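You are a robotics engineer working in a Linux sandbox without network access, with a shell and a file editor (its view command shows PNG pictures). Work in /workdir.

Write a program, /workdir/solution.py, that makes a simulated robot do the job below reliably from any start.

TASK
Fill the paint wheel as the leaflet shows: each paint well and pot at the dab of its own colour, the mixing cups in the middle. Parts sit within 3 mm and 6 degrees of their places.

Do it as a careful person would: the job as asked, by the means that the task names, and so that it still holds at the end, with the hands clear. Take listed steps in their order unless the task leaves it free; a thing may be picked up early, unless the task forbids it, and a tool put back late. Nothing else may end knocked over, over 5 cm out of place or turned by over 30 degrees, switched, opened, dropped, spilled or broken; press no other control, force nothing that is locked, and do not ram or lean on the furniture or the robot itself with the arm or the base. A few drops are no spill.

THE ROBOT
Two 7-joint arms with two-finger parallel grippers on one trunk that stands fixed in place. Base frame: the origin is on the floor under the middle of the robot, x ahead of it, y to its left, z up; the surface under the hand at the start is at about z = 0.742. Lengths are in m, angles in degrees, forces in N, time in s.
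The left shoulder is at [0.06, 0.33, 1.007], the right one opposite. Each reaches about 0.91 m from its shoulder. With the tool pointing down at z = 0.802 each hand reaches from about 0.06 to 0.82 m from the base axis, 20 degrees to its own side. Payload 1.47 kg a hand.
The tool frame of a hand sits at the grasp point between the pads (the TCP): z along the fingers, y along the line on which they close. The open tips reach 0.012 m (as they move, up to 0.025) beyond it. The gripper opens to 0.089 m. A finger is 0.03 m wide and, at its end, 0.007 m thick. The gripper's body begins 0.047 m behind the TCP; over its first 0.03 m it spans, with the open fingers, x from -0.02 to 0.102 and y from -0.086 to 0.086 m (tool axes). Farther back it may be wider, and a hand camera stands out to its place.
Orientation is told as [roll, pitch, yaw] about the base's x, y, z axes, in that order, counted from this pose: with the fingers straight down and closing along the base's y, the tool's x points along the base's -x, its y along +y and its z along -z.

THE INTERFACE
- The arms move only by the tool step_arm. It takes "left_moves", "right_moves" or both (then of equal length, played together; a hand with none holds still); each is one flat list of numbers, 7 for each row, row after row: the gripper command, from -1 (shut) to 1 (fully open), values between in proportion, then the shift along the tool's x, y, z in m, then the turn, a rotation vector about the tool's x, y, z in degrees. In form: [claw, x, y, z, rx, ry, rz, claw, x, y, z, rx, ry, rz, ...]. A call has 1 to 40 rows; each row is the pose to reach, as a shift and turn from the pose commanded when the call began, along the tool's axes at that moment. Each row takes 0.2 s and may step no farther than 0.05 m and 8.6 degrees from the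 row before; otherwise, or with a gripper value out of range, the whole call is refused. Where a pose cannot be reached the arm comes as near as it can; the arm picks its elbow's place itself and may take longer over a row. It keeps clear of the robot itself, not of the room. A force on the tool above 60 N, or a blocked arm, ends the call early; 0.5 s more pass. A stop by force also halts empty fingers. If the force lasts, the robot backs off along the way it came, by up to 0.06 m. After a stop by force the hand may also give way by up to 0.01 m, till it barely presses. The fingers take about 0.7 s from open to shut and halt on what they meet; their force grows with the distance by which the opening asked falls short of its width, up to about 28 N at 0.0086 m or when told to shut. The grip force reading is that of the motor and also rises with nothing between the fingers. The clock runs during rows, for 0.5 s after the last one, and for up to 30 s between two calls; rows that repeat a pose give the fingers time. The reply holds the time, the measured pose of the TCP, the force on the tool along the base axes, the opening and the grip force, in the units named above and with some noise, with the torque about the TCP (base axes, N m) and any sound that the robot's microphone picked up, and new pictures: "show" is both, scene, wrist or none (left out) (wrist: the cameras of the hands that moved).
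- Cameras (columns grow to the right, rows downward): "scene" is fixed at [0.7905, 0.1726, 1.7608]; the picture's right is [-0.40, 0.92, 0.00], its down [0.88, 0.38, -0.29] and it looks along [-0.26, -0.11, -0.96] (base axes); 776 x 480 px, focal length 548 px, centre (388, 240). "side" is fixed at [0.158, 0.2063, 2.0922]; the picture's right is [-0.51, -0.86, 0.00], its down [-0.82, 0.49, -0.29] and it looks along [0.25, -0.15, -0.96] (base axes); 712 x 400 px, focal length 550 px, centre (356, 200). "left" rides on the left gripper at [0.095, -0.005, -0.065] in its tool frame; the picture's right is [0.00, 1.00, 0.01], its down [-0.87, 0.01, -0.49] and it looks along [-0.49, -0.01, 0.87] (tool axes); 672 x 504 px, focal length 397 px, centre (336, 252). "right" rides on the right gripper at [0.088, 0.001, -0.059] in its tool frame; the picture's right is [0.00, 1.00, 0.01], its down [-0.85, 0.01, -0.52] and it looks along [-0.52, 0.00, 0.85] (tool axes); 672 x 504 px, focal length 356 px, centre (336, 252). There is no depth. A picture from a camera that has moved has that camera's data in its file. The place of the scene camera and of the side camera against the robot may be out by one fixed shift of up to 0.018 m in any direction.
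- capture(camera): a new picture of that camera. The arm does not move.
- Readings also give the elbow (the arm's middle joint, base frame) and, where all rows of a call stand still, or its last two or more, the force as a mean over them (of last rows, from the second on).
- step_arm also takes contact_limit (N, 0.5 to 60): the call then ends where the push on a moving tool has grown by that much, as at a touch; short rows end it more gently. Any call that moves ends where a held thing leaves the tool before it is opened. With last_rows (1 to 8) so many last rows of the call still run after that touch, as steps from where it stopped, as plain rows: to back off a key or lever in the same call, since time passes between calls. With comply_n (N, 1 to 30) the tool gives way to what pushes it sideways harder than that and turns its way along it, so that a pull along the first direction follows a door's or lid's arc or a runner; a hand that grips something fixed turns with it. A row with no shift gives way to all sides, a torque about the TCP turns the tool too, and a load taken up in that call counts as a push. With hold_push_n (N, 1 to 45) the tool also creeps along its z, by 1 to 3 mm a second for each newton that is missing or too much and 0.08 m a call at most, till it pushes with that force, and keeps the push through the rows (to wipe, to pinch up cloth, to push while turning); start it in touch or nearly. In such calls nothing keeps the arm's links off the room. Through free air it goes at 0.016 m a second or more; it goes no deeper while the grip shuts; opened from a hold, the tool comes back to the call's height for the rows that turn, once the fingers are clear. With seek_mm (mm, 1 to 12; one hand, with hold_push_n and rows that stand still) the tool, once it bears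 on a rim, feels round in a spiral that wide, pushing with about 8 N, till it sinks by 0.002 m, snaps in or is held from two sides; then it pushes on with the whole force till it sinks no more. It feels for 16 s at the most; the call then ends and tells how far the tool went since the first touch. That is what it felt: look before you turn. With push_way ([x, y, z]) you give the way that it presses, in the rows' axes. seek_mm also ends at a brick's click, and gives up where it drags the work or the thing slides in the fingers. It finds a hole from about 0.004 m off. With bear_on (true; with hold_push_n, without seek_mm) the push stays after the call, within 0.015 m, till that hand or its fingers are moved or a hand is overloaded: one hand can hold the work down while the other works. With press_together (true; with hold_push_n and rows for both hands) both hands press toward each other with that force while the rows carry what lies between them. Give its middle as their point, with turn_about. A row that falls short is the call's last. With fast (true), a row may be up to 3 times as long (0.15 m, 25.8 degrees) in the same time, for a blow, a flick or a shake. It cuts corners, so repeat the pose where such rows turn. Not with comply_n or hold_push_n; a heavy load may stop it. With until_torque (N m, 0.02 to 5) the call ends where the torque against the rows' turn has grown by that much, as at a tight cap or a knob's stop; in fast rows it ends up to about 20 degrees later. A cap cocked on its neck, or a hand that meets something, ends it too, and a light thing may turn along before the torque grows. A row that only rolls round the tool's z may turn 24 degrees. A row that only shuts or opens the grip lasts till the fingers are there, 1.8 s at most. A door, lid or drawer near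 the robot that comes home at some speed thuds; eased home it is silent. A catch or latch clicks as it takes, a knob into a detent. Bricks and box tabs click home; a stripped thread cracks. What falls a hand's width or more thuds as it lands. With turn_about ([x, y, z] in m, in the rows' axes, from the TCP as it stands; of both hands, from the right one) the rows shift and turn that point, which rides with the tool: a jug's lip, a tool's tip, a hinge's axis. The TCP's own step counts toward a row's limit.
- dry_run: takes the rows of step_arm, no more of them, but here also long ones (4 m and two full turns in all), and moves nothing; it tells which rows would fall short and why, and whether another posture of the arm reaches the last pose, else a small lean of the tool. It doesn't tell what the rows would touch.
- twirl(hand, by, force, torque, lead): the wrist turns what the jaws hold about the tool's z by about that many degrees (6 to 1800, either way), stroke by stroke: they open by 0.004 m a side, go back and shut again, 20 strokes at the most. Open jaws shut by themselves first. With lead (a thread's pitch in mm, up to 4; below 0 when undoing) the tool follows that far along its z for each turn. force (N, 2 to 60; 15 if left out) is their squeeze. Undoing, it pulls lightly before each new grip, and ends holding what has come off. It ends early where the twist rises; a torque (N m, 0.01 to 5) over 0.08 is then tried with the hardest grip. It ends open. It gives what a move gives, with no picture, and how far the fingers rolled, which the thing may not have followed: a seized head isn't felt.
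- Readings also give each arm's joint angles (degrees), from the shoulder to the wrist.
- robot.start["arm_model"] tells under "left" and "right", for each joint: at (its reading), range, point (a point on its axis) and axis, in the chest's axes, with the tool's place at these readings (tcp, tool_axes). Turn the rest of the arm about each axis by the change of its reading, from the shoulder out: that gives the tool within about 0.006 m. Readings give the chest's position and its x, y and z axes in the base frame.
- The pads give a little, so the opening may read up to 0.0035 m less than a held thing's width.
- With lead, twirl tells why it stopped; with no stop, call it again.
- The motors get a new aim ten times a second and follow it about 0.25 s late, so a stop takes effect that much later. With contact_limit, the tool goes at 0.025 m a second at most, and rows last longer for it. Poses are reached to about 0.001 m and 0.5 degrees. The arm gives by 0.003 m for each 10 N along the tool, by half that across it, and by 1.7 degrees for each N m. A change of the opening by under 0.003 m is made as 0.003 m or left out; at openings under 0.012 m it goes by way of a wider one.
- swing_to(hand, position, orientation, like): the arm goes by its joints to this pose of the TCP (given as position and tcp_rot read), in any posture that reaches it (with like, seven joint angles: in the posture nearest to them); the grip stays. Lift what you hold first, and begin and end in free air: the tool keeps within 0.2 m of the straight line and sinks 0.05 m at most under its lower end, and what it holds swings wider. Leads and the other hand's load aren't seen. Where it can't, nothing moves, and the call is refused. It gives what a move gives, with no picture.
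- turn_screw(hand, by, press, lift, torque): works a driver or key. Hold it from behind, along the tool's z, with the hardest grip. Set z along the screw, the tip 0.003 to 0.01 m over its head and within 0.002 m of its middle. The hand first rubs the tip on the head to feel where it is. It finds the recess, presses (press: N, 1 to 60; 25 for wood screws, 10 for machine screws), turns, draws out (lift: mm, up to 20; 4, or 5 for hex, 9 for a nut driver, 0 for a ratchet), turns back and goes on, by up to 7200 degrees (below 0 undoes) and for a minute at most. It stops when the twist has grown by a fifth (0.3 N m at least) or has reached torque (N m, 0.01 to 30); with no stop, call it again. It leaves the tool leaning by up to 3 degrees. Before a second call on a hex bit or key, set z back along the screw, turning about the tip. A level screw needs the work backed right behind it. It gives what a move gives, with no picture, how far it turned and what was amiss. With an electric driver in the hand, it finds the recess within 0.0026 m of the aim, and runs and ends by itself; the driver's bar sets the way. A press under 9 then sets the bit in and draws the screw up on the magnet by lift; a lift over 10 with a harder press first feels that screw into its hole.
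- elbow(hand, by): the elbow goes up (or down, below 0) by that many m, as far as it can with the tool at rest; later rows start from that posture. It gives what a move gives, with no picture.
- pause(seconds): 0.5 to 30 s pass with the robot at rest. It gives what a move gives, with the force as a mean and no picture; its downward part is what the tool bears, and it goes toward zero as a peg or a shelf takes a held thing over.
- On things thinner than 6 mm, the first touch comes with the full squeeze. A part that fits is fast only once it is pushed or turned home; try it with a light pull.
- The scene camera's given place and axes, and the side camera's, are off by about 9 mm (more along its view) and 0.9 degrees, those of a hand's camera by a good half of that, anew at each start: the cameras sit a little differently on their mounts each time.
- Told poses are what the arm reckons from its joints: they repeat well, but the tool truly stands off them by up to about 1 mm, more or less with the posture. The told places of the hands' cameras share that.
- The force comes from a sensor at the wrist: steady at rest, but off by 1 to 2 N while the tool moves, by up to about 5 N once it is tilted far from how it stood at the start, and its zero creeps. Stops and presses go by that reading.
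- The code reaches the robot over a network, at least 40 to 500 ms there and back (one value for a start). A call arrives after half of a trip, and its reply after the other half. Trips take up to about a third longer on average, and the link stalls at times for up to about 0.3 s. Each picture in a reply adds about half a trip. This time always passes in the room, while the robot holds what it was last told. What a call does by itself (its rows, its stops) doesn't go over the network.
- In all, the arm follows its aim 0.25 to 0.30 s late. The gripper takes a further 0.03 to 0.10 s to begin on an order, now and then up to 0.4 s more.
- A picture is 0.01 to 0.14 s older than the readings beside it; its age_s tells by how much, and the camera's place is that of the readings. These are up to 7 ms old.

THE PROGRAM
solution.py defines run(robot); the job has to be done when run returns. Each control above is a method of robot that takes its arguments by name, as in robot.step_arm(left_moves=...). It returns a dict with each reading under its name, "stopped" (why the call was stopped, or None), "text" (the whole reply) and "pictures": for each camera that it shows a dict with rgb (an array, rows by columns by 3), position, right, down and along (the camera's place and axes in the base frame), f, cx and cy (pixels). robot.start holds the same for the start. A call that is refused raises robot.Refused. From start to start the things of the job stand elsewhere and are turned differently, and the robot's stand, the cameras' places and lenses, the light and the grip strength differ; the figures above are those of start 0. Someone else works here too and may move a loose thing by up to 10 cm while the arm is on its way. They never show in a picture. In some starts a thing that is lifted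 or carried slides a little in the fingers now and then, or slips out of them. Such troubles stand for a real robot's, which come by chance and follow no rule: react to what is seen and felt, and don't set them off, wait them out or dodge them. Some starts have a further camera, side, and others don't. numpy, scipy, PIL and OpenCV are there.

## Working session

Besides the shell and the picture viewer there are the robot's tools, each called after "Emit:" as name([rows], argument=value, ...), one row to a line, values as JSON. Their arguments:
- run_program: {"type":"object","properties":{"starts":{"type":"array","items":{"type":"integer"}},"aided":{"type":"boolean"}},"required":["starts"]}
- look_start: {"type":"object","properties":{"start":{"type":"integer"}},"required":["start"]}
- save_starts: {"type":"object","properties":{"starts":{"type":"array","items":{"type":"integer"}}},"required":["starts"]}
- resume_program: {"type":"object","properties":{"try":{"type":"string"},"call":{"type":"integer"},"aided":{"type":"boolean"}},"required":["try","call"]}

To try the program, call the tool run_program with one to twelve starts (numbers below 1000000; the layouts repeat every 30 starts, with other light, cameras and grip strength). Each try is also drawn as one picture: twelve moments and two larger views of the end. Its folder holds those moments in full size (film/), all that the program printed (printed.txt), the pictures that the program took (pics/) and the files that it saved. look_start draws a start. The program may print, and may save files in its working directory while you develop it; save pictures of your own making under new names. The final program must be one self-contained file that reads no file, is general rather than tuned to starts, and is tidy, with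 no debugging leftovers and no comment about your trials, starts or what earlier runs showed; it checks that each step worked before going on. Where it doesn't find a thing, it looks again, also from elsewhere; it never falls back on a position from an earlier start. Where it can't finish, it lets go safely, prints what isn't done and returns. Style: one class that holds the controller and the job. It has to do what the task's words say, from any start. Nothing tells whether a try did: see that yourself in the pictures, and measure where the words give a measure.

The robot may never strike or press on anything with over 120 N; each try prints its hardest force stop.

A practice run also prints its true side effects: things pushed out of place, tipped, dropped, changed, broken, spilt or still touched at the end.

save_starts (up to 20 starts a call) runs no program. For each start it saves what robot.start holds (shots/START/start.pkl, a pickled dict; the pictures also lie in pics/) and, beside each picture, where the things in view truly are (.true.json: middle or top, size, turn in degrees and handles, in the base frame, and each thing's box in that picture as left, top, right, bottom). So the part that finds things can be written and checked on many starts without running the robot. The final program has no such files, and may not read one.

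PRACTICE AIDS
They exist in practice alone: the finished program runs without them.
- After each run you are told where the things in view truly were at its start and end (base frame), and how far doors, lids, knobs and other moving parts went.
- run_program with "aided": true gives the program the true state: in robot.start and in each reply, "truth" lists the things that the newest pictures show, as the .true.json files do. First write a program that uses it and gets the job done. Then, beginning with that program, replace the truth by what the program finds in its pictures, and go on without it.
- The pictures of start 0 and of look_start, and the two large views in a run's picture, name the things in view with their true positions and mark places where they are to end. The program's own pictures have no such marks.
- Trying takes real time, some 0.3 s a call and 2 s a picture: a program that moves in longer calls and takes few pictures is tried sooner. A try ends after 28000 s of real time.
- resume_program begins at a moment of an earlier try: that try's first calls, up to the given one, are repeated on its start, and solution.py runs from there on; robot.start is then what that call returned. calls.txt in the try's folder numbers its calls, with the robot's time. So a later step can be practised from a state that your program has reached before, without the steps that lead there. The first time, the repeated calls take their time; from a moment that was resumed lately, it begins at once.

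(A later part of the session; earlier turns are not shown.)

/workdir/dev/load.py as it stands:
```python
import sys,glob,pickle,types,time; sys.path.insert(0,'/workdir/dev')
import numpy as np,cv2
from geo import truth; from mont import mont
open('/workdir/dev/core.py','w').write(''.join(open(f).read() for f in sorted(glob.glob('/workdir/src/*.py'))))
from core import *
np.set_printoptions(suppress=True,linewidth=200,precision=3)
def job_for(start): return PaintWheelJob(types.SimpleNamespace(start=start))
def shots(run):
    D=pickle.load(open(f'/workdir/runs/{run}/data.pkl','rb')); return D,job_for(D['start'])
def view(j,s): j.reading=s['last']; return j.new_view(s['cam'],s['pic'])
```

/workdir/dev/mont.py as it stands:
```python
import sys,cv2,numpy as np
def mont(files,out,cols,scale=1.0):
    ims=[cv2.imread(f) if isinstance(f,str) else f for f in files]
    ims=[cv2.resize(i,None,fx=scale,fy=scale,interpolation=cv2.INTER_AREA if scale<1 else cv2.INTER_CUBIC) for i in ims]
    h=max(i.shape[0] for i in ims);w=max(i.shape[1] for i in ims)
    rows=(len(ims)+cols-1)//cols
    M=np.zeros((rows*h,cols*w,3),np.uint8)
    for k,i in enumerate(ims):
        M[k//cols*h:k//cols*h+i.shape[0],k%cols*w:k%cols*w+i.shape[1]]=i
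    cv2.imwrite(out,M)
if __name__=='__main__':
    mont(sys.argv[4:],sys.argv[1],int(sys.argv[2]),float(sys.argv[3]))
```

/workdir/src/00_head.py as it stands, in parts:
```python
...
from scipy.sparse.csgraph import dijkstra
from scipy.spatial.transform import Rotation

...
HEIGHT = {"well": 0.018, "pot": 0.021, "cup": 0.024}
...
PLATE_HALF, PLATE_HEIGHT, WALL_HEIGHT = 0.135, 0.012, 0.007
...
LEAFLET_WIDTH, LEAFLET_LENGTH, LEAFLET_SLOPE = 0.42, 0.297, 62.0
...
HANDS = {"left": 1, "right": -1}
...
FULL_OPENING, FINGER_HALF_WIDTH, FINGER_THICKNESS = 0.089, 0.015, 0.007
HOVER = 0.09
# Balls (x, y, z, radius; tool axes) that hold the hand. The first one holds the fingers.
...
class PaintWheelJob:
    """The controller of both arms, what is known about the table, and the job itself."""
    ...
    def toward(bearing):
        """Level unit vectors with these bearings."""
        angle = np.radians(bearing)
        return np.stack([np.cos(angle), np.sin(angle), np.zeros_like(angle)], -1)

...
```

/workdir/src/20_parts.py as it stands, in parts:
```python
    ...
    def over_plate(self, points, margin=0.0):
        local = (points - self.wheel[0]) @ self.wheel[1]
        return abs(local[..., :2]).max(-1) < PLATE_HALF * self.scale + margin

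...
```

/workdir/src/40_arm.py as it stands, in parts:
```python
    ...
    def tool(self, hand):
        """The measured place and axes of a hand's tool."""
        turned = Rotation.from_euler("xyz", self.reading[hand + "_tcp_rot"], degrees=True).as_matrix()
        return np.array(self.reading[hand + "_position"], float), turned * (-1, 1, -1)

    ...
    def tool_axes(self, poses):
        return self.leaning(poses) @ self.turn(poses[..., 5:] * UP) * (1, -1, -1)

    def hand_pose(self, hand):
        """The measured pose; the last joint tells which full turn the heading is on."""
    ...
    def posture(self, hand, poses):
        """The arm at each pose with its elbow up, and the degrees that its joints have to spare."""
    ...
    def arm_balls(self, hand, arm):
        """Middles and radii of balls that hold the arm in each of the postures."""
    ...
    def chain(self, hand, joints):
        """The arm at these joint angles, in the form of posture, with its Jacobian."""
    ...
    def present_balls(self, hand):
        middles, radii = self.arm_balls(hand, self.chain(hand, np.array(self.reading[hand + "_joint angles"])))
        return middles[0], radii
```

View /workdir/start0/pics/000_scene.png

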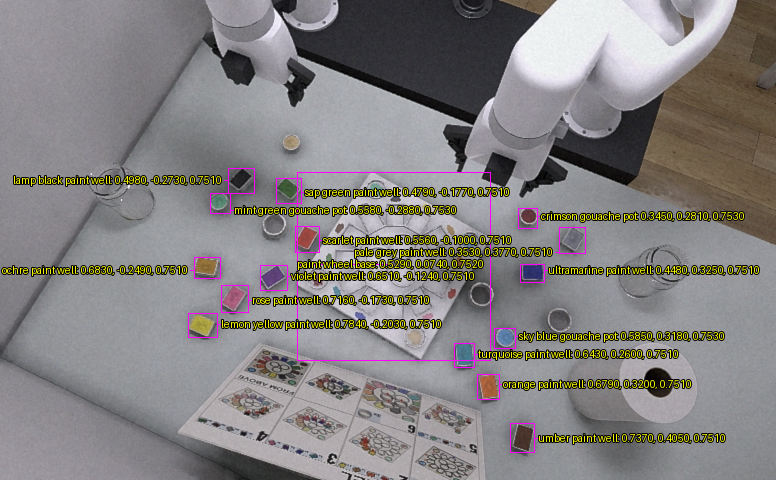

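```bash
cd /workdir && nproc && free -g && python3 -c "
import sys; sys.path.insert(0,'dev')
from mont import mont
mont([f'shots/{s}/pics/000_scene.png' for s in (2,5,8,11,18,27)],'view/a.png',2,0.95)
" ; ls shots/2/pics; ls runs/006_start2
```

```text
2
               total        used        free      shared  buff/cache   available
Mem:               3           0           3           0           0           3
Swap:              0           0           0
000_left.json
000_left.png
000_left.true.json
000_right.json
000_right.png
000_right.true.json
000_scene.json
000_scene.png
000_scene.true.json
000_side.json
000_side.png
000_side.true.json
cal.pkl
calls.txt
data.pkl
film
film.png
pics
printed.txt
solution.py
```

View /workdir/view/a.png

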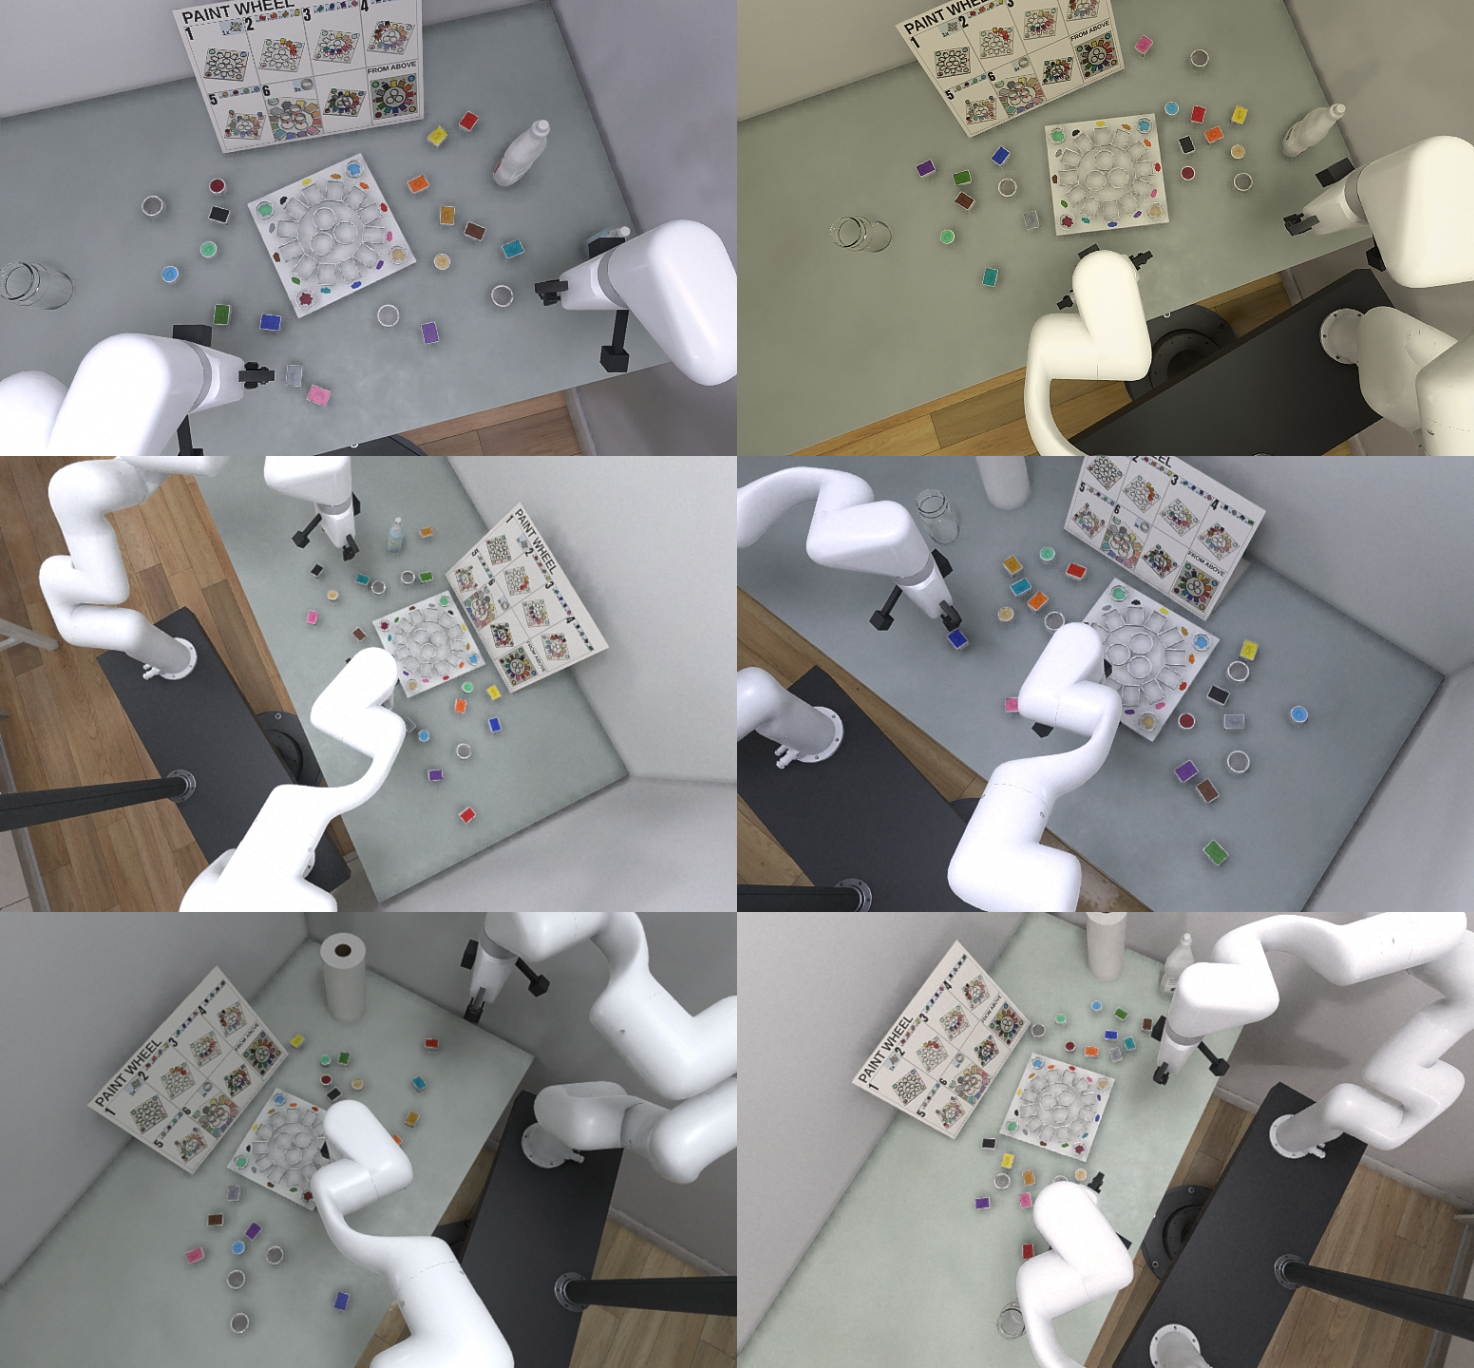

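```bash
cd /workdir && cut -c1-190 runs/005_start1/printed.txt | head -70; python3 - <<'E'
import pickle
D=pickle.load(open('/workdir/runs/005_start1/data.pkl','rb'))
print(D['log'][3][2])
print({k:v for k,v in D['start']['arm_model']['left'].items()})
print({k:v for k,v in D['start']['arm_model']['right'].items()})
E
```

```text
l 3.2 [0.33, 0.36, 1.08, 0.0, 0.0, -90.0] e [ 0.2 -0.2  0.2] [ 0.  -0.3 -0. ] F [0.4, 0.1, -0.1] 0.0888 None [34.4, -47.0, -25.1, 132.1, -18.2, 91.6, -74.0]
r 6.5 [0.33, -0.36, 1.08, 0.0, 0.0, 90.0] e [-1.   0.1 -0.3] [0.1 0.1 0. ] F [0.1, -0.4, -0.4] 0.0888 None [30.6, -45.7, -23.2, 132.2, -16.3, 91.1, -76.3]
l 9.5 [0.544, 0.128, 0.962, 15.0, -10.0, -90.0] e [-0.5 -0.2 -0.1] [0.3 0.  0.2] F [-0.3, -0.2, -0.1] 0.0888 None [50.1, -0.6, -28.4, 124.3, 4.9, 38.9, -71.5]
l 12.7 [0.574, 0.048, 0.902, 25.0, -10.0, -20.0] e [0.2 0.1 0.2] [-0.1 -0.1 -0.1] F [0.1, 0.1, 0.1] 0.0888 None [61.4, 14.8, -32.1, 123.5, 11.2, 17.4, 2.0]
l 16.5 [0.564, 0.028, 0.872, 10.0, -5.0, 70.0] e [ 0.1 -0.5  0. ] [ 0.1 -0.  -0.1] F [0.0, 0.2, -0.1] 0.0888 None [71.4, 28.5, -44.8, 108.1, 27.9, 42.6, 82.7]
l 19.8 [0.564, 0.048, 0.942, 0.0, 0.0, 140.0] e [-0.  -0.3  0.4] [0.1 0.2 0.1] F [-0.1, -0.2, -0.1] 0.0888 None [74.3, 35.2, -59.3, 90.8, 31.3, 72.3, 149.9]
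l 21.6 [0.574, 0.048, 0.832, 20.0, -8.0, 140.0] e [-0.1  0.  -0.1] [ 0.1  0.1 -0.1] F [-0.3, 0.2, 0.1] 0.0888 None [79.5, 34.4, -51.2, 117.3, 51.1, 26.1, 134.5]
l 25.6 [0.544, 0.078, 0.807, 0.0, 0.0, 40.0] e [ 0.1 -0.2  0.5] [-0.2 -0.1  0. ] F [-0.3, -0.4, 0.1] 0.0888 None [59.7, 31.3, -35.6, 109.2, 24.5, 47.0, 51.1]
l 29.7 [0.544, 0.078, 0.807, 0.0, 0.0, -60.0] e [ 0.1 -0.3 -0.1] [ 0.1 -0.  -0.1] F [-0.2, -0.3, -0.1] 0.0888 None [42.8, 27.2, -16.6, 109.8, 10.6, 44.4, -39.7]
l 33.9 [0.544, 0.078, 0.807, 0.0, 0.0, -170.0] e [ 0.1 -0.1  0.1] [ 0.  -0.1 -0.1] F [0.2, -0.2, -0.3] 0.0888 None [24.2, 26.2, 3.6, 110.0, -2.4, 43.9, -141.0]
l 37.7 [0.33, 0.36, 1.08, 0.0, 0.0, -90.0] e [ 1.  -0.1  0.1] [ 0.1 -0.  -0.1] F [-0.3, -0.1, -0.1] 0.0888 None [6.9, -40.8, -8.6, 132.6, -5.7, 87.8, -89.6]
r 40.5 [0.544, -0.072, 0.962, 15.0, 10.0, 90.0] e [ 0.  -0.3 -0.2] [ 0.2  0.1 -0.1] F [0.4, -0.2, -0.2] 0.0888 None [44.9, 3.8, -17.7, 119.7, 5.2, 38.8, -66.0]
r 43.8 [0.574, 0.008, 0.902, 25.0, 10.0, 20.0] e [ 0.1 -0.2  0.3] [ 0.1 -0.2  0.1] F [0.4, -0.2, 0.0] 0.0888 None [60.4, 19.3, -27.0, 116.8, 5.8, 19.6, 11.7]
r 47.6 [0.564, 0.028, 0.872, 10.0, 5.0, -70.0] e [ 0.2 -0.4 -0.1] [ 0.1  0.1 -0. ] F [0.2, 0.2, 0.1] 0.0888 None [67.8, 32.0, -37.5, 100.1, 24.6, 44.7, 90.4]
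r 50.8 [0.564, 0.008, 0.942, 0.0, 0.0, -140.0] e [-0.2 -0.9  0.3] [-0.2 -0.1 -0. ] F [0.4, -0.1, 0.0] 0.0888 None [70.3, 37.8, -51.5, 82.4, 29.7, 74.0, 156.6]
r 52.7 [0.574, 0.008, 0.832, 20.0, 8.0, -140.0] e [ 0.4 -0.4  0.2] [ 0.   0.  -0.1] F [0.6, -0.3, 0.1] 0.0888 None [78.6, 37.3, -47.0, 110.9, 44.9, 26.9, 145.0]
r 56.7 [0.544, -0.022, 0.807, 0.0, 0.0, -40.0] e [0.1 0.  0.4] [ 0.2 -0.1 -0. ] F [0.2, -0.1, 0.0] 0.0888 None [56.3, 33.9, -27.5, 102.1, 20.1, 48.7, 59.4]
r 60.7 [0.544, -0.022, 0.807, 0.0, 0.0, 60.0] e [0.2 0.4 0.3] [ 0.1 -0.3 -0.1] F [0.3, -0.1, 0.0] 0.0888 None [40.3, 30.9, -8.9, 102.6, 6.1, 46.6, -31.3]
r 64.9 [0.544, -0.022, 0.807, 0.0, 0.0, 170.0] e [0.5 0.3 0.1] [ 0.1 -0.2 -0.1] F [0.4, -0.2, -0.3] 0.0888 None [23.5, 31.1, 10.2, 102.5, -7.4, 46.7, -132.6]
r 68.7 [0.33, -0.36, 1.08, 0.0, 0.0, 90.0] e [ 0.4  0.  -0.6] [ 0.1 -0.  -0.2] F [0.3, -0.3, -0.1] 0.0888 None [0.9, -40.5, -4.8, 132.9, -3.0, 87.6, -92.5]
r 74.6 [0.45, -0.22, 0.92, 0.0, 60.0, -90.0] e [0.6 0.6 0.1] [ 0.  -0.2 -0.1] F [-0.1, -0.6, 0.4] 0.0888 None [-13.2, 2.0, 0.8, 136.5, 61.0, 75.3, 41.7]
l 78.6 [0.45, 0.15, 0.82, 0.0, 0.0, 0.0] e [-0.3  0.2  0.1] [ 0.1 -0.2 -0.1] F [-0.4, -0.1, -0.4] 0.0452 None [1.8, 6.7, 23.0, 136.5, -4.6, 37.3, 28.2]
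l 82.0 [0.45, 0.15, 0.82, 0.0, 0.0, 90.0] e [0.1 0.1 0. ] [ 0.2 -0.   0. ] F [-0.1, -0.4, -0.2] 0.0452 None [9.2, 6.6, 15.6, 136.3, -3.2, 37.5, 117.2]
l 87.8 [0.45, 0.15, 0.82, 0.0, 0.0, -90.0] e [-0.2 -0.1  0.1] [-0.1 -0.1 -0.1] F [-0.3, -0.5, -0.3] 0.0452 None [-2.8, 7.0, 27.5, 136.5, -5.2, 37.2, -61.4]
r 93.8 [0.33, -0.36, 1.08, 0.0, 0.0, 90.0] e [ 0.5  0.  -0.4] [-0.1  0.   0. ] F [0.5, -0.1, -0.8] 0.0888 None [2.0, -40.5, -5.5, 132.8, -3.6, 87.6, -92.0]
l 97.3 [0.42, 0.05, 0.776, 0.0, 0.0, 0.0] e [-0.3 -0.3  0.1] [ 0.1 -0.2  0. ] F [-0.1, -0.2, -0.1] 0.0 None [17.1, 17.6, 20.3, 131.5, -11.7, 32.3, 46.4]
l 101.2 [0.42, 0.05, 0.747, 0.0, 0.0, 0.0] e [-0.1 -0.4 19.3] [ 0.1 -0.2 -0.1] F [0.0, -0.5, 0.1] 0.0 stopped in row 16 (left hand): the force on the tool changed by as much as was asked; th
["left joints allow a turn about the tool's z of: [250.0, -180.0]", "stopped in row 16 (left hand): the force on the tool changed by as much as was asked; the commanded pose now lies on the 
TOUCH 0.0 0 0.02429999999999999 [0.0, -0.4, -0.2]
l 103.1 [0.42, 0.05, 0.792, 0.0, 0.0, 0.0] e [-0.1  0.7 -0.2] [-0.1  0.3 -0.1] F [-0.5, 0.0, -0.7] 0.0 None [16.1, 15.4, 21.4, 131.3, -9.3, 34.9, 44.3]
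l 104.3 [0.42, 0.05, 0.776, 0.0, 0.0, 0.0] e [0.4 0.9 0.4] [-0.1  0.3 -0.1] F [0.0, 0.1, -0.2] 0.03 None [16.7, 17.7, 20.5, 131.4, -10.9, 32.6, 45.4]
l 107.9 [0.42, 0.05, 0.747, 0.0, 0.0, 0.0] e [ 0.4  0.2 20. ] [-0.1  0.3 -0.1] F [-0.1, 0.0, 0.1] 0.03 stopped in row 14 (left hand): the force on the tool changed by as much as was asked; t
["left joints allow a turn about the tool's z of: [250.0, -180.0]", "stopped in row 14 (left hand): the force on the tool changed by as much as was asked; the commanded pose now lies on the 
TOUCH 0.03 0 0.025000000000000022 [-0.2, -0.1, -0.1]
l 109.8 [0.42, 0.05, 0.792, 0.0, 0.0, 0.0] e [-1.   0.3 -0.8] [ 0.1 -0.1  0. ] F [0.0, -0.1, -0.1] 0.03 None [16.6, 15.2, 21.1, 131.6, -9.9, 34.6, 45.2]
l 111.1 [0.42, 0.05, 0.776, 0.0, 0.0, 0.0] e [-0.2 -0.2 -0.5] [ 0.1 -0.1 -0.1] F [-0.1, 0.1, 0.0] 0.04 None [17.3, 17.7, 20.1, 131.5, -11.6, 32.3, 46.4]
l 114.8 [0.42, 0.05, 0.747, 0.0, 0.0, 0.0] e [-0.6 -0.1 19. ] [ 0.1 -0.1 -0.1] F [0.2, -0.1, 0.3] 0.04 stopped in row 15 (left hand): the force on the tool changed by as much as was asked; t
["left joints allow a turn about the tool's z of: [250.0, -180.0]", "stopped in row 15 (left hand): the force on the tool changed by as much as was asked; the commanded pose now lies on the 
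TOUCH 0.04 0 0.02400000000000002 [0.3, -0.2, 0.0]
l 116.7 [0.42, 0.05, 0.792, 0.0, 0.0, 0.0] e [-1.   0.6 -0.5] [ 0.1 -0.1 -0.1] F [-0.4, 0.3, -0.3] 0.04 None [16.7, 15.2, 21.0, 131.6, -9.8, 34.6, 45.0]
l 118.0 [0.42, 0.05, 0.776, 0.0, 0.0, 0.0] e [0.5 0.  0.6] [ 0.1 -0.1  0.5] F [-0.5, -0.5, 0.0] 0.06 None [17.4, 17.6, 20.0, 131.4, -11.4, 32.5, 46.7]
l 122.5 [0.42, 0.05, 0.747, 0.0, 0.0, 0.0] e [ 0.1  0.3 16.1] [ 0.1 -0.1  0.5] F [-0.3, -0.2, -0.1] 0.06 stopped in row 19 (left hand): the force on the tool changed by as much as was asked;
["left joints allow a turn about the tool's z of: [250.0, -180.0]", "stopped in row 19 (left hand): the force on the tool changed by as much as was asked; the commanded pose now lies on the 
TOUCH 0.06 0 0.021100000000000008 [-0.1, -0.4, -0.1]
l 124.5 [0.42, 0.05, 0.792, 0.0, 0.0, 0.0] e [-0.5  0.3 -0.2] [-0.2 -0.2 -0.4] F [-0.2, -0.1, -0.4] 0.06 None [16.5, 15.1, 21.1, 131.7, -9.5, 34.2, 44.4]
l 125.7 [0.42, 0.05, 0.776, 0.0, 0.0, 0.0] e [-0.2 -0.3  0. ] [-0.1  0.1 -0.3] F [-0.1, -0.3, -0.1] 0.0888 None [17.2, 17.7, 20.2, 131.5, -11.1, 32.3, 45.6]
l 132.7 [0.42, 0.05, 0.747, 0.0, 0.0, 0.0] e [-0.2 -0.3  7.1] [-0.1  0.1 -0.3] F [-0.7, -0.3, 0.6] 0.0888 stopped in row 32 (left hand): the force on the tool changed by as much as was asked
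["left joints allow a turn about the tool's z of: [250.0, -180.0]", "stopped in row 32 (left hand): the force on the tool changed by as much as was asked; the commanded pose now lies on the 
TOUCH 0.089 0 0.0121 [-0.5, -0.3, 0.2]
l 134.8 [0.42, 0.05, 0.792, 0.0, 0.0, 0.0] e [0.5 0.7 0.3] [-0.1 -0.   0.2] F [-0.5, -0.4, -0.2] 0.0888 None [16.7, 15.2, 20.8, 131.4, -9.3, 34.6, 44.7]
l 136.2 [0.42, 0.05, 0.776, 15.0, 0.0, 0.0] e [0.5 0.9 0.2] [ 0.   0.  -0.2] F [-0.1, -0.2, -0.2] 0.0396 None [28.3, 13.8, 9.0, 139.7, -37.7, 18.2, 71.7]
l 139.1 [0.42, 0.05, 0.747, 15.0, 0.0, 0.0] e [ 0.6  0.4 22. ] [ 0.   0.1 -0.2] F [-0.4, -0.4, -0.2] 0.0396 stopped in row 11 (left hand): the force on the tool changed by as much as was ask
["left joints allow a turn about the tool's z of: [270.0, -180.0]", "stopped in row 11 (left hand): the force on the tool changed by as much as was asked; the commanded pose now lies on the 
TOUCH 0.04 15 0.027100000000000013 [0.0, -0.3, -0.1]
l 141.2 [0.42, 0.05, 0.792, 15.0, 0.0, 0.0] e [-1.2  0.2 -0.2] [-0.1 -0.1  0.2] F [-0.4, -0.1, -0.5] 0.0396 None [27.5, 10.9, 10.6, 140.3, -34.2, 20.1, 69.3]
l 142.7 [0.42, 0.05, 0.776, 30.0, 0.0, 0.0] e [-0.1 -0.2 -0.4] [ 0.  -0.2  0.1] F [0.0, -0.5, -0.4] 0.0396 None [41.6, 13.6, -3.0, 140.0, -83.4, 17.8, 118.2]
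l 145.5 [0.42, 0.05, 0.747, 30.0, 0.0, 0.0] e [-0.2  0.  22.9] [ 0.1 -0.1  0.2] F [-0.3, -0.2, 0.2] 0.04 stopped in row 11 (left hand): the force on the tool changed by as much as was asked;
["left joints allow a turn about the tool's z of: [290.0, -50.0]", "stopped in row 11 (left hand): the force on the tool changed by as much as was asked; the commanded pose now lies on the r
TOUCH 0.04 30 0.027900000000000036 [-0.2, -0.2, 0.3]
l 147.5 [0.42, 0.05, 0.792, 30.0, 0.0, 0.0] e [-0.6  0.3  0.2] [ 0.  -0.2  0.2] F [-0.1, -0.5, -0.2] 0.0396 None [41.0, 10.4, -2.2, 141.4, -78.1, 18.5, 112.7]
l 148.9 [0.42, 0.05, 0.776, 45.0, 0.0, 0.0] e [0.  0.1 0. ] [-0.   0.1  0.1] F [0.0, -0.5, -0.3] 0.0396 None [47.1, 14.3, -1.2, 141.9, -107.8, 32.0, 147.2]
l 152.1 [0.42, 0.05, 0.747, 45.0, 0.0, 0.0] e [-0.1 -0.2 22.5] [-0.   0.1  0.1] F [-0.3, -0.7, 0.5] 0.0396 stopped in row 13 (left hand): the force on the tool changed by as much as was aske
["left joints allow a turn about the tool's z of: [330.0, -20.0]", "stopped in row 13 (left hand): the force on the tool changed by as much as was asked; the commanded pose now lies on the r
TOUCH 0.04 45 0.02749999999999997 [-0.3, -0.5, 0.2]
l 154.1 [0.42, 0.05, 0.792, 45.0, 0.0, 0.0] e [-0.3  0.9  0.1] [-0.1 -0.   0. ] F [-0.7, -0.3, -0.4] 0.0396 None [46.7, 11.1, -1.0, 143.1, -105.1, 31.5, 143.7]
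l 155.9 [0.6, 0.1, 0.812, 10.0, 0.0, 0.0] e [-0.6  0.1  0.4] [-0.3  0.1  0.2] F [-0.2, 0.2, -0.6] 0.0396 None [5.4, 29.4, 20.0, 108.7, -22.7, 36.2, 40.1]
l 156.7 [0.6, 0.1, 0.812, 10.0, 0.0, 0.0] e [-0.6  0.   0.4] [-0.3 -0.   0.1] F [-0.3, -0.1, -0.3] 0.0396 None [5.5, 29.3, 20.0, 108.8, -22.8, 36.0, 40.2]
l 157.6 [0.6, 0.1, 0.812, 10.0, 0.0, 0.0] e [-0.6  0.   0.4] [-0.3 -0.   0.1] F [0.0, -0.1, -0.1] 0.0396 None [5.5, 29.3, 20.0, 108.8, -22.8, 36.0, 40.2]
l 158.4 [0.6, 0.1, 0.812, 10.0, 0.0, 0.0] e [-0.6  0.   0.4] [-0.3 -0.   0.1] F [-0.2, -0.1, -0.3] 0.0396 None [5.5, 29.3, 20.0, 108.8, -22.8, 36.0, 40.2]
l 159.2 [0.6005, 0.1, 0.812, 10.0, 0.0, 0.0] e [-0.2  0.8  0.6] [-0.3 -0.   0.1] F [-0.6, -0.5, -0.2] 0.0396 None [5.4, 29.4, 19.9, 108.7, -22.8, 36.1, 40.1]
{'stopped': None, 'text': "time: 12.7\nleft_position: [0.5742, 0.0481, 0.9022]\nleft_tcp_rot: [1.0, 27.0, 160.2]\nleft_ft_force: [0.1, 0.1, 0.1]\nleft_mean force: [0.03, -0.05, 0.04]\nleft_moment: [0.0, 0.03, 0.01]\nleft_opening: 0.0888\nleft_finger_force: 0.0\nleft_joint angles: [61.4, 14.8, -32.1, 123.5, 11.2, 17.4, 2.0]\nleft_elbow: [0.1409, 0.2401, 1.279]\nright_position: [0.3294, -0.3599, 1.0795]\nright_tcp_rot: [-0.2, 0.0, -89.9]\nright_ft_force: [0.1, -0.1, -0.3]\nright_mean force: [0.12, -0.03, -0.25]\nright_moment: [0.0, 0.01, -0.01]\nright_opening: 0.0888\nright_finger_force: 0.0\nright_joint angles: [30.7, -45.6, -23.2, 132.2, -16.3, 91.1, -76.5]\nright_elbow: [-0.0808, -0.4371, 1.2459]\nleft joints allow a turn about the tool's z of: [230.0, -210.0]\nchest position: [-0.0, -0.0001, 1.0071]\nchest axes: [[1.0, 0.0, 0.0], [0.0, 1.0, 0.0], [0.0, 0.0, 1.0]]", 'time': 12.7, 'left_position': [0.5742, 0.0481, 0.9022], 'left_tcp_rot': [1.0, 27.0, 160.2], 'left_ft_force': [0.1, 0.1, 0.1], 'left_mean force':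 [0.03, -0.05, 0.04], 'left_moment': [0.0, 0.03, 0.01], 'left_opening': 0.0888, 'left_finger_force': 0.0, 'left_joint angles': [61.4, 14.8, -32.1, 123.5, 11.2, 17.4, 2.0], 'left_elbow': [0.1409, 0.2401, 1.279], 'right_position': [0.3294, -0.3599, 1.0795], 'right_tcp_rot': [-0.2, 0.0, -89.9], 'right_ft_force': [0.1, -0.1, -0.3], 'right_mean force': [0.12, -0.03, -0.25], 'right_moment': [0.0, 0.01, -0.01], 'right_opening': 0.0888, 'right_finger_force': 0.0, 'right_joint angles': [30.7, -45.6, -23.2, 132.2, -16.3, 91.1, -76.5], 'right_elbow': [-0.0808, -0.4371, 1.2459], "left joints allow a turn about the tool's z of": [230.0, -210.0], 'chest position': [-0.0, -0.0001, 1.0071], 'chest axes': [[1.0, 0.0, 0.0], [0.0, 1.0, 0.0], [0.0, 0.0, 1.0]]}
{'at': [72.05, -25.6, -42.37, 123.46, -17.54, 76.71, -143.27], 'range': [[-175.0, 175.0], [-116.0, 118.0], [-175.0, 175.0], [-3.0, 181.0], [-175.0, 175.0], [-95.0, 178.0], [-175.0, 175.0]], 'point': [[0.06, 0.33, 0.0], [0.06, 0.33, 0.0], [0.021, 0.4505, 0.2642], [0.0654, 0.4281, 0.281], [0.36, 0.2371, 0.2739], [0.36, 0.2371, 0.2739], [0.4209, 0.1918, 0.1768]], 'axis': [[0.0, 0.0, -1.0], [0.9513, 0.3082, 0.0], [0.1332, -0.4111, -0.9018], [0.5155, 0.8059, -0.2912], [-0.7796, 0.5821, 0.2308], [0.5987, 0.801, 0.0021], [-0.0004, -0.0022, 1.0]], 'slides': [False, False, False, False, False, False, False], 'tcp': [0.421, 0.1921, 0.027], 'tool_axes': [[-1.0, 0.0007, -0.0004], [0.0007, 1.0, 0.0022], [0.0004, 0.0022, -1.0]]}
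{'at': [66.05, -21.66, -38.02, 124.34, -13.69, 73.47, -146.02], 'range': [[-175.0, 175.0], [-116.0, 118.0], [-175.0, 175.0], [-3.0, 181.0], [-175.0, 175.0], [-95.0, 178.0], [-175.0, 175.0]], 'point': [[0.06, -0.33, 0.0], [0.06, -0.33, 0.0], [0.0161, -0.4288, 0.2723], [0.0613, -0.4068, 0.2876], [0.3614, -0.2264, 0.2625], [0.3614, -0.2264, 0.2625], [0.4245, -0.1838, 0.1655]], 'axis': [[0.0, 0.0, 1.0], [-0.9139, 0.4059, 0.0], [-0.1498, -0.3374, 0.9294], [-0.4877, 0.8429, 0.2273], [0.7947, 0.5364, -0.2841], [-0.5594, 0.8289, 0.0004], [0.0002, 0.0006, -1.0]], 'slides': [False, False, False, False, False, False, False], 'tcp': [0.4245, -0.1837, 0.0157], 'tool_axes': [[-1.0, -0.0006, -0.0002], [-0.0006, 1.0, 0.0006], [0.0002, 0.0006, -1.0]]}
```

```bash
cd /workdir && cut -c1-150 runs/005_start1/printed.txt | sed -n 71,120p; python3 - <<'E'
import pickle
D=pickle.load(open('/workdir/runs/005_start1/data.pkl','rb'))
for h,c,o in D['log']:
    if o['stopped']: print(o['stopped']); break
print([(s['cam'],s['tag']) for s in D['shots']])
D=pickle.load(open('/workdir/runs/006_start2/data.pkl','rb'))
print([(s['cam'],s['tag']) for s in D['shots']])
E
tail -30 runs/006_start2/printed.txt | cut -c1-170; cat runs/006_start2/calls.txt | head -8 | cut -c1-200
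```

```text
l 160.1 [0.601, 0.1, 0.812, 10.0, 0.0, 0.0] e [-0.1 -0.3  0.3] [-0.3 -0.   0.1] F [-0.3, -0.4, -0.3] 0.0396 None [5.6, 29.6, 19.9, 108.4, -22.8, 36.2,
l 160.9 [0.601, 0.1005, 0.812, 10.0, 0.0, 0.0] e [0.3 0.7 0.3] [-0.3 -0.   0.1] F [-0.1, -0.5, -0.6] 0.0396 None [5.4, 29.5, 19.9, 108.5, -22.8, 36.1,
l 161.7 [0.601, 0.101, 0.812, 10.0, 0.0, 0.0] e [0.3 0.  0.3] [-0.3 -0.   0.1] F [-0.2, -0.5, -0.4] 0.0396 None [5.4, 29.5, 19.9, 108.5, -22.8, 36.1, 
l 162.6 [0.601, 0.1015, 0.812, 10.0, 0.0, 0.0] e [ 0.3 -0.5  0.3] [-0.3 -0.   0.1] F [-0.1, -0.4, -0.4] 0.0396 None [5.4, 29.5, 19.9, 108.5, -22.8, 36
l 163.4 [0.601, 0.1005, 0.812, 10.0, 0.0, 0.0] e [0.3 0.5 0.3] [-0.3 -0.   0.1] F [-0.2, -0.6, -0.3] 0.0396 None [5.4, 29.5, 19.9, 108.5, -22.8, 36.1,
l 164.2 [0.601, 0.0995, 0.812, 10.0, 0.0, 0.0] e [-0.2  0.1  0.5] [-0.2 -0.   0.2] F [0.0, -0.5, -0.3] 0.0396 None [5.6, 29.6, 19.9, 108.4, -22.8, 36.
l 165.1 [0.601, 0.0995, 0.802, 10.0, 0.0, 0.0] e [0.  0.1 0.4] [-0.2 -0.   0.2] F [-0.3, -0.4, 0.0] 0.0396 None [6.0, 30.7, 19.3, 108.4, -23.5, 35.1, 
l 165.9 [0.601, 0.0995, 0.812, 10.0, 0.0, 0.0] e [-0.3  0.   0.1] [-0.3 -0.   0.1] F [-0.5, -0.3, -0.2] 0.0396 None [5.7, 29.6, 19.8, 108.5, -22.8, 36
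stopped in row 16 (left hand): the force on the tool changed by as much as was asked; the commanded pose now lies on the row's line, as far along as the tool got
[('scene', ''), ('side', ''), ('left', 'wheel'), ('left', 'wheel'), ('left', 'wheel'), ('left', 'wheel'), ('left', 'wheel'), ('left', 'wheel'), ('left', 'wheel'), ('left', 'wheel'), ('right', 'wheel'), ('right', 'wheel'), ('right', 'wheel'), ('right', 'wheel'), ('right', 'wheel'), ('right', 'wheel'), ('right', 'wheel'), ('right', 'wheel'), ('right', 'grip'), ('right', 'grip'), ('right', 'grip')]
[('scene', 'fixed'), ('side', 'fixed'), ('left', 'survey'), ('left', 'survey'), ('left', 'survey'), ('left', 'wheel'), ('left', 'wheel'), ('left', 'wheel'), ('left', 'wheel'), ('right', 'survey'), ('right', 'survey'), ('right', 'survey'), ('right', 'wheel'), ('right', 'wheel'), ('right', 'wheel'), ('right', 'wheel')]
1 3.0 s step_arm
2 6.2 s step_arm
3 6.2 s capture
4 6.3 s capture
5 9.2 s step_arm
6 9.2 s capture
7 14.6 s step_arm
8 14.7 s capture
```

```bash
cd /workdir && cat > src/50_motion.py <<'E'
    # ------------------------------------------------------------------ moving

    def room_gap(self, points):
        """How far points lie from the walls, the leaflet and the tall things on the table."""
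        def outside(first, second):
            return np.where((first > 0) & (second > 0), np.hypot(first, second), np.maximum(first, second))

        gaps = [np.ones(points.shape[:-1])] + [points @ normal + distance for normal, distance in self.walls]
        gaps += [outside(np.linalg.norm(points[..., :2] - post.middle, axis=-1) - post.radius,
                         points[..., 2] - self.table - post.height) for post in self.posts]
        if self.leaflet:
            behind, beside, above = np.moveaxis((points - self.leaflet[0]) @ self.leaflet[1], -1, 0)
            run, rise = self.toward(LEAFLET_SLOPE)[:2]
            wedge = np.max([above * run - behind * rise, above - LEAFLET_LENGTH * rise, behind - 0.24], 0)
            gaps.append(outside(abs(beside) - LEAFLET_WIDTH / 2, wedge))
        return np.min(gaps, 0)

    def freedom(self, hand, poses, gripping=False):
        """The gap round the arm at each pose, and what it has to spare in joints and height."""
        arm = self.posture(hand, poses)
        middles, radii = self.arm_balls(hand, arm)
        others, other_radii = self.present_balls(self.other(hand))
        to_other = (cdist(middles.reshape(-1, 3), others) - other_radii).min(1).reshape(middles.shape[:2])
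        floor = self.table + self.scale * (HEIGHT["cup"] + PLATE_HEIGHT * self.over_plate(middles, 0.02))
        headroom = (middles[..., 2] - radii - floor)[:, int(gripping):].min(1) - 0.003
        return Record(gap=(np.minimum(self.room_gap(middles), to_other - 0.02) - radii).min(1),
                      spare=np.minimum(arm.spare, 1000 * headroom), twist=arm.twist)

    @staticmethod
    def other(hand):
        return "left" if hand == "right" else "right"

    @staticmethod
    def line(start, goal, stride=1.0):
        """The poses that follow start on the straight way to goal, one for each row."""
        count = int(np.linalg.norm((goal - start) / ROW) / stride) + 1
        return np.linspace(start, goal, count + 1)[1:]

    def route(self, hand, start, goal):
        """Poses along a short way that keeps clear of everything, or None."""
        ends = np.array([start, goal])
        at_ends = self.freedom(hand, ends)

        def free(poses, margin):
            away, room = cdist(poses / ROW, ends / ROW), self.freedom(hand, poses)
            return ((room.gap > np.minimum(margin, (at_ends.gap - 0.002 + 0.1 * margin * away).min(1)))
                    & (room.spare > np.minimum(0, (at_ends.spare - 2 + away).min(1))))

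        for count, margin in ((0, 0.035), (150, 0.035), (400, 0.015)):
            nodes = start + self.random.uniform(-0.2, 1.2, (count, 1)).clip(0, 1) * (goal - start)
            nodes += self.random.uniform(0, 1, (count, 1)) * self.random.normal(
                (-0.04, 0, 0.14, 0, 0, 0), (0.1, 0.1, 0.08, 14, 14, 35), (count, 6))
            nodes = np.vstack([ends, nodes[free(nodes, margin)]]) if count else ends
            lengths = cdist(nodes / ROW, nodes / ROW) + 1
            for _ in range(3 * count + 1):
                total, before = dijkstra(lengths, indices=0, return_predecessors=True)
                if np.isinf(total[1]):
                    break
                node, legs = 1, []
                while node and free(self.line(nodes[before[node]], nodes[node], 0.4), margin).all():
                    legs.insert(0, self.line(nodes[before[node]], nodes[node]))
                    node = before[node]
                if not node:
                    return np.vstack(legs)
                lengths[before[node], node] = lengths[node, before[node]] = 0
        return None

    def step(self, hand, poses, **options):
        """Leads the tool through the poses in one call; tells whether it got to the last one."""
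        place, axes = self.tool(hand)
        rows = np.column_stack([np.full(len(poses), 2 * self.jaws[hand] / FULL_OPENING - 1),
                                (poses[:, :3] - place) @ axes,
                                Rotation.from_matrix(axes.T @ self.tool_axes(poses)).as_rotvec(degrees=True)])
        self.reading = self.robot.step_arm(**{hand + "_moves": rows.ravel().tolist()}, **options)
        return not self.reading["stopped"] and np.linalg.norm(self.tool(hand)[0] - poses[-1, :3]) < 0.005

    def set_jaws(self, hand, opening):
        self.jaws[hand] = min(opening, FULL_OPENING)
        self.step(hand, np.array([self.hand_pose(hand)] * 2))

E
sed -i 's/^from scipy.spatial.transform import Rotation/from scipy.spatial.distance import cdist\nfrom scipy.spatial.transform import Rotation/; s/^HOVER = 0.09/HOVER = 0.09\nROW = np.array([0.04, 0.04, 0.04, 7.0, 7.0, 7.0])/' src/00_head.py
cat > dev/x1.py <<'E'

import pickle
def run(robot):
    j=PaintWheelJob(robot); shots=[]; np.set_printoptions(suppress=True,precision=3,linewidth=200)
    j.walls=[(np.array([0,1.,0]),0.49)]
    def shot(c,tag): shots.append({'cam':c,'tag':tag,'pic':robot.capture(camera=c)['pictures'][c],'last':{k:v for k,v in j.reading.items() if k!='pictures'}})
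    def dev(h): 
        a=j.posture(h,j.hand_pose(h)[None]); return round(1000*(j.reading[h+'_elbow']-a.elbow[0])@a.hinge[0])
    def up(h):
        d=dev(h);t=j.reading['time'];p=j.tool(h)[0]
        try: j.reading=robot.elbow(hand=h,by=0.1)
        except robot.Refused as e: print('refused',e)
        print(h[0],d,'->',dev(h),'t',round(j.reading['time']-t,1),'%.1f'%(1000*np.linalg.norm(j.tool(h)[0]-p)),j.reading['stopped'],end=' | ')
    def go(h,c):
        P=j.line(j.hand_pose(h),np.array(c,float))
        for Q in np.array_split(P,len(P)//13+1):
            if not j.step(h,Q): print('SHORT',j.reading['stopped'])
            up(h)
        j.step(h,np.array([P[-1]]*2))
    for h in HANDS: up(h)
    print([l for l in j.reading['text'].split('\n') if not l.startswith(('left_','right_','chest','time'))])
    z=j.table+.30
    for h,s in HANDS.items(): go(h,[.40,s*.33,z,0,0,0])
    for c in j.fixed_cameras: shot(c,'fixed')
    for h,s in HANDS.items():
        for c in ([.52,s*.30,z,25,0,0],[.74,s*.28,z,32,0,0],[.62,s*.22,z,10,0,s*80],[.60,s*.10,z,10,0,-s*90],[.50,s*.12,z,0,0,-s*165]):
            go(h,c); shot(h,'survey')
        go(h,[.40,s*.33,z,0,0,0]); print(j.reading[h+'_elbow'],j.reading[h+'_joint angles'])
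    pickle.dump({'shots':shots,'start':robot.start},open('data.pkl','wb'))
E
cat src/*.py dev/x1.py > solution.py; python3 -c "import solution"
```

```text
(no output)
```

Emit:
run_program(starts=[0], aided=true)

```text
start 0: the program ran to its end; ended at 115 s after 76 calls; force stops 0; side effects: none; picture: runs/007_start0/film.png
truly, at the start (base frame, m): paint wheel base middle [0.529, 0.074, 0.752], turned 82.0 degrees; lemon yellow paint well middle [0.784, -0.203, 0.751], turned 91.0 degrees; ochre paint well middle [0.683, -0.249, 0.751], turned -76.0 degrees; orange paint well middle [0.679, 0.32, 0.751], turned -149.0 degrees; scarlet paint well middle [0.556, -0.1, 0.751], turned -4.0 degrees; rose paint well middle [0.716, -0.173, 0.751], turned 174.0 degrees; violet paint well middle [0.651, -0.124, 0.751], turned 148.0 degrees; ultramarine paint well middle [0.448, 0.325, 0.751], turned 112.0 degrees; turquoise paint well middle [0.643, 0.26, 0.751], turned -153.0 degrees; sap green paint well middle [0.479, -0.177, 0.751], turned 75.0 degrees; umber paint well middle [0.737, 0.405, 0.751], turned 5.0 degrees; pale grey paint well middle [0.353, 0.377, 0.751], turned 168.0 degrees; lamp black paint well middle [0.498, -0.273, 0.751], turned 164.0 degrees; sky blue gouache pot middle [0.585, 0.318, 0.753], turned -74.0 degrees; mint green gouache pot middle [0.558, -0.288, 0.753], turned -154.0 degrees; crimson gouache pot middle [0.345, 0.281, 0.753], turned -55.0 degrees
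truly, at the end (base frame, m): paint wheel base middle [0.529, 0.074, 0.752], turned 82.0 degrees; lemon yellow paint well middle [0.784, -0.203, 0.751], turned 91.0 degrees; ochre paint well middle [0.683, -0.249, 0.751], turned -76.0 degrees; orange paint well middle [0.679, 0.32, 0.751], turned -149.0 degrees; scarlet paint well middle [0.556, -0.1, 0.751], turned -4.0 degrees; rose paint well middle [0.716, -0.173, 0.751], turned 174.0 degrees; violet paint well middle [0.651, -0.124, 0.751], turned 148.0 degrees; ultramarine paint well middle [0.448, 0.325, 0.751], turned 112.0 degrees; turquoise paint well middle [0.643, 0.26, 0.751], turned -153.0 degrees; sap green paint well middle [0.479, -0.177, 0.751], turned 75.0 degrees; umber paint well middle [0.737, 0.405, 0.751], turned 5.0 degrees; pale grey paint well middle [0.353, 0.377, 0.751], turned 168.0 degrees; lamp black paint well middle [0.498, -0.273, 0.751], turned 164.0 degrees; sky blue gouache pot middle [0.585, 0.318, 0.753], turned -74.0 degrees; mint green gouache pot middle [0.558, -0.288, 0.753], turned -154.0 degrees; crimson gouache pot middle [0.345, 0.281, 0.753], turned -55.0 degrees
l 48 -> 48 t 1.0 0.2 None | r -40 -> -40 t 1.1 0.0 None | ['right hand out of reach, approached as far as the arm can: row 1']
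l 48 -> 48 t 1.1 0.3 None | l 40 -> 40 t 1.1 0.1 None | l 33 -> 33 t 1.1 0.1 None | r -36 -> -36 t 1.1 0.4 None | r -27 -> -27 t 1.1 0.2 None | r -15 -> -15 t 1.0 0.9 None | l 18 -> 17 t 1.1 0.2 None | l -12 -> -12 t 1.1 1.0 None | l -12 -> -12 t 1.1 0.4 None | l -12 -> -12 t 1.0 0.2 None | l -4 -> -4 t 1.0 0.2 None | l -1 -> -1 t 1.2 0.1 None | l 0 -> 1 t 1.1 0.3 None | l -5 -> -5 t 1.2 0.4 None | l -12 -> -12 t 1.1 0.4 None | [-0.0271, 0.3172, 1.2909] [-5.5, -27.3, 4.5, 130.4, 1.9, 76.9, -1.9]
r -5 -> -5 t 1.1 0.1 None | r 2 -> 2 t 1.1 0.1 None | r 5 -> 5 t 1.1 0.1 None | r 5 -> 5 t 1.1 0.5 None | r -2 -> -2 t 1.2 0.0 None | r -11 -> -11 t 1.1 0.4 None | r -3 -> -3 t 1.1 0.4 None | r 18 -> 18 t 1.1 0.4 None | r 29 -> 29 t 1.1 0.4 None | [-0.027, -0.3021, 1.29] [-12.5, -27.8, 10.0, 130.5, 4.8, 76.9, -4.8]
```

```bash
cd /workdir && cat > dev/x2.py <<'E'

import pickle
def run(robot):
    j=PaintWheelJob(robot); shots=[]; np.set_printoptions(suppress=True,precision=3,linewidth=200)
    def shot(c,tag): shots.append({'cam':c,'tag':tag,'pic':robot.capture(camera=c)['pictures'][c],'last':{k:v for k,v in j.reading.items() if k!='pictures'}})
    def dev(h): 
        a=j.posture(h,j.hand_pose(h)[None]); return round(1000*(j.reading[h+'_elbow']-a.elbow[0])@a.hinge[0]),round(1000*(j.reading[h+'_elbow']-a.elbow[0])[2],1)
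    def rep(name,h,f):
        d=dev(h);t=j.reading['time'];p=j.tool(h)[0]
        try: j.reading=f()
        except robot.Refused as e: print('refused',e)
        print(name,h[0],d,'->',dev(h),'t',round(j.reading['time']-t,1),'%.1f'%(1000*np.linalg.norm(j.tool(h)[0]-p)),j.reading['stopped'],j.reading[h+'_joint angles'],[l[:150] for l in j.reading['text'].split('\n') if not l.startswith(('left_','right_','chest','time')) and 'allow' not in l])
    def like(h):
        q=np.array(j.reading[h+'_joint angles'],float);a=j.posture(h,j.hand_pose(h)[None])
        off=lambda q:(j.chain(h,q).elbow[0]-a.elbow[0])@a.hinge[0]
        for _ in range(200):
            n=np.linalg.svd(j.chain(h,q).jacobian)[2][-1]*2
            b=min((q,q+n,q-n),key=lambda x:abs(off(x)))
            if b is q: break
            q=b
        print('like',q.round(1)); return q.tolist()
    def swing(h): rep('swing',h,lambda:robot.swing_to(hand=h,position=j.reading[h+'_position'],orientation=j.reading[h+'_tcp_rot'],like=like(h)))
    def go(h,c):
        P=j.line(j.hand_pose(h),np.array(c,float))
        for Q in np.array_split(P,len(P)//20+1):
            if not j.step(h,Q): print('SHORT',j.reading['stopped'])
            if abs(dev(h)[0])>20: swing(h)
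        j.step(h,np.array([P[-1]]*2))
    if robot.start['left_joint angles'][0]>0:
        for by in (.003,.01): rep('elbow%g'%by,'left',lambda:robot.elbow(hand='left',by=by))
    swing('right');swing('left')
    z=j.table+.30
    for h,s in HANDS.items(): go(h,[.40,s*.33,z,0,0,0])
    for c in j.fixed_cameras: shot(c,'fixed')
    for h,s in HANDS.items():
        for c in ([.52,s*.30,z,25,0,0],[.74,s*.28,z,32,0,0],[.62,s*.22,z,10,0,s*80],[.60,s*.10,z,10,0,-s*90],[.50,s*.12,z,0,0,-s*165]):
            go(h,c); shot(h,'survey')
        go(h,[.40,s*.33,z,0,0,0])
    pickle.dump({'shots':shots,'start':robot.start},open('data.pkl','wb'))
E
cat src/*.py dev/x2.py > solution.py; python3 -c "import solution"
cd dev; python3 - <<'E'
from load import *
D,j=shots('007_start0')
mont([s['pic']['rgb'][...,::-1] for s in D['shots']],'/workdir/view/a.png',4,0.55)
E
```

```text
(no output)
```

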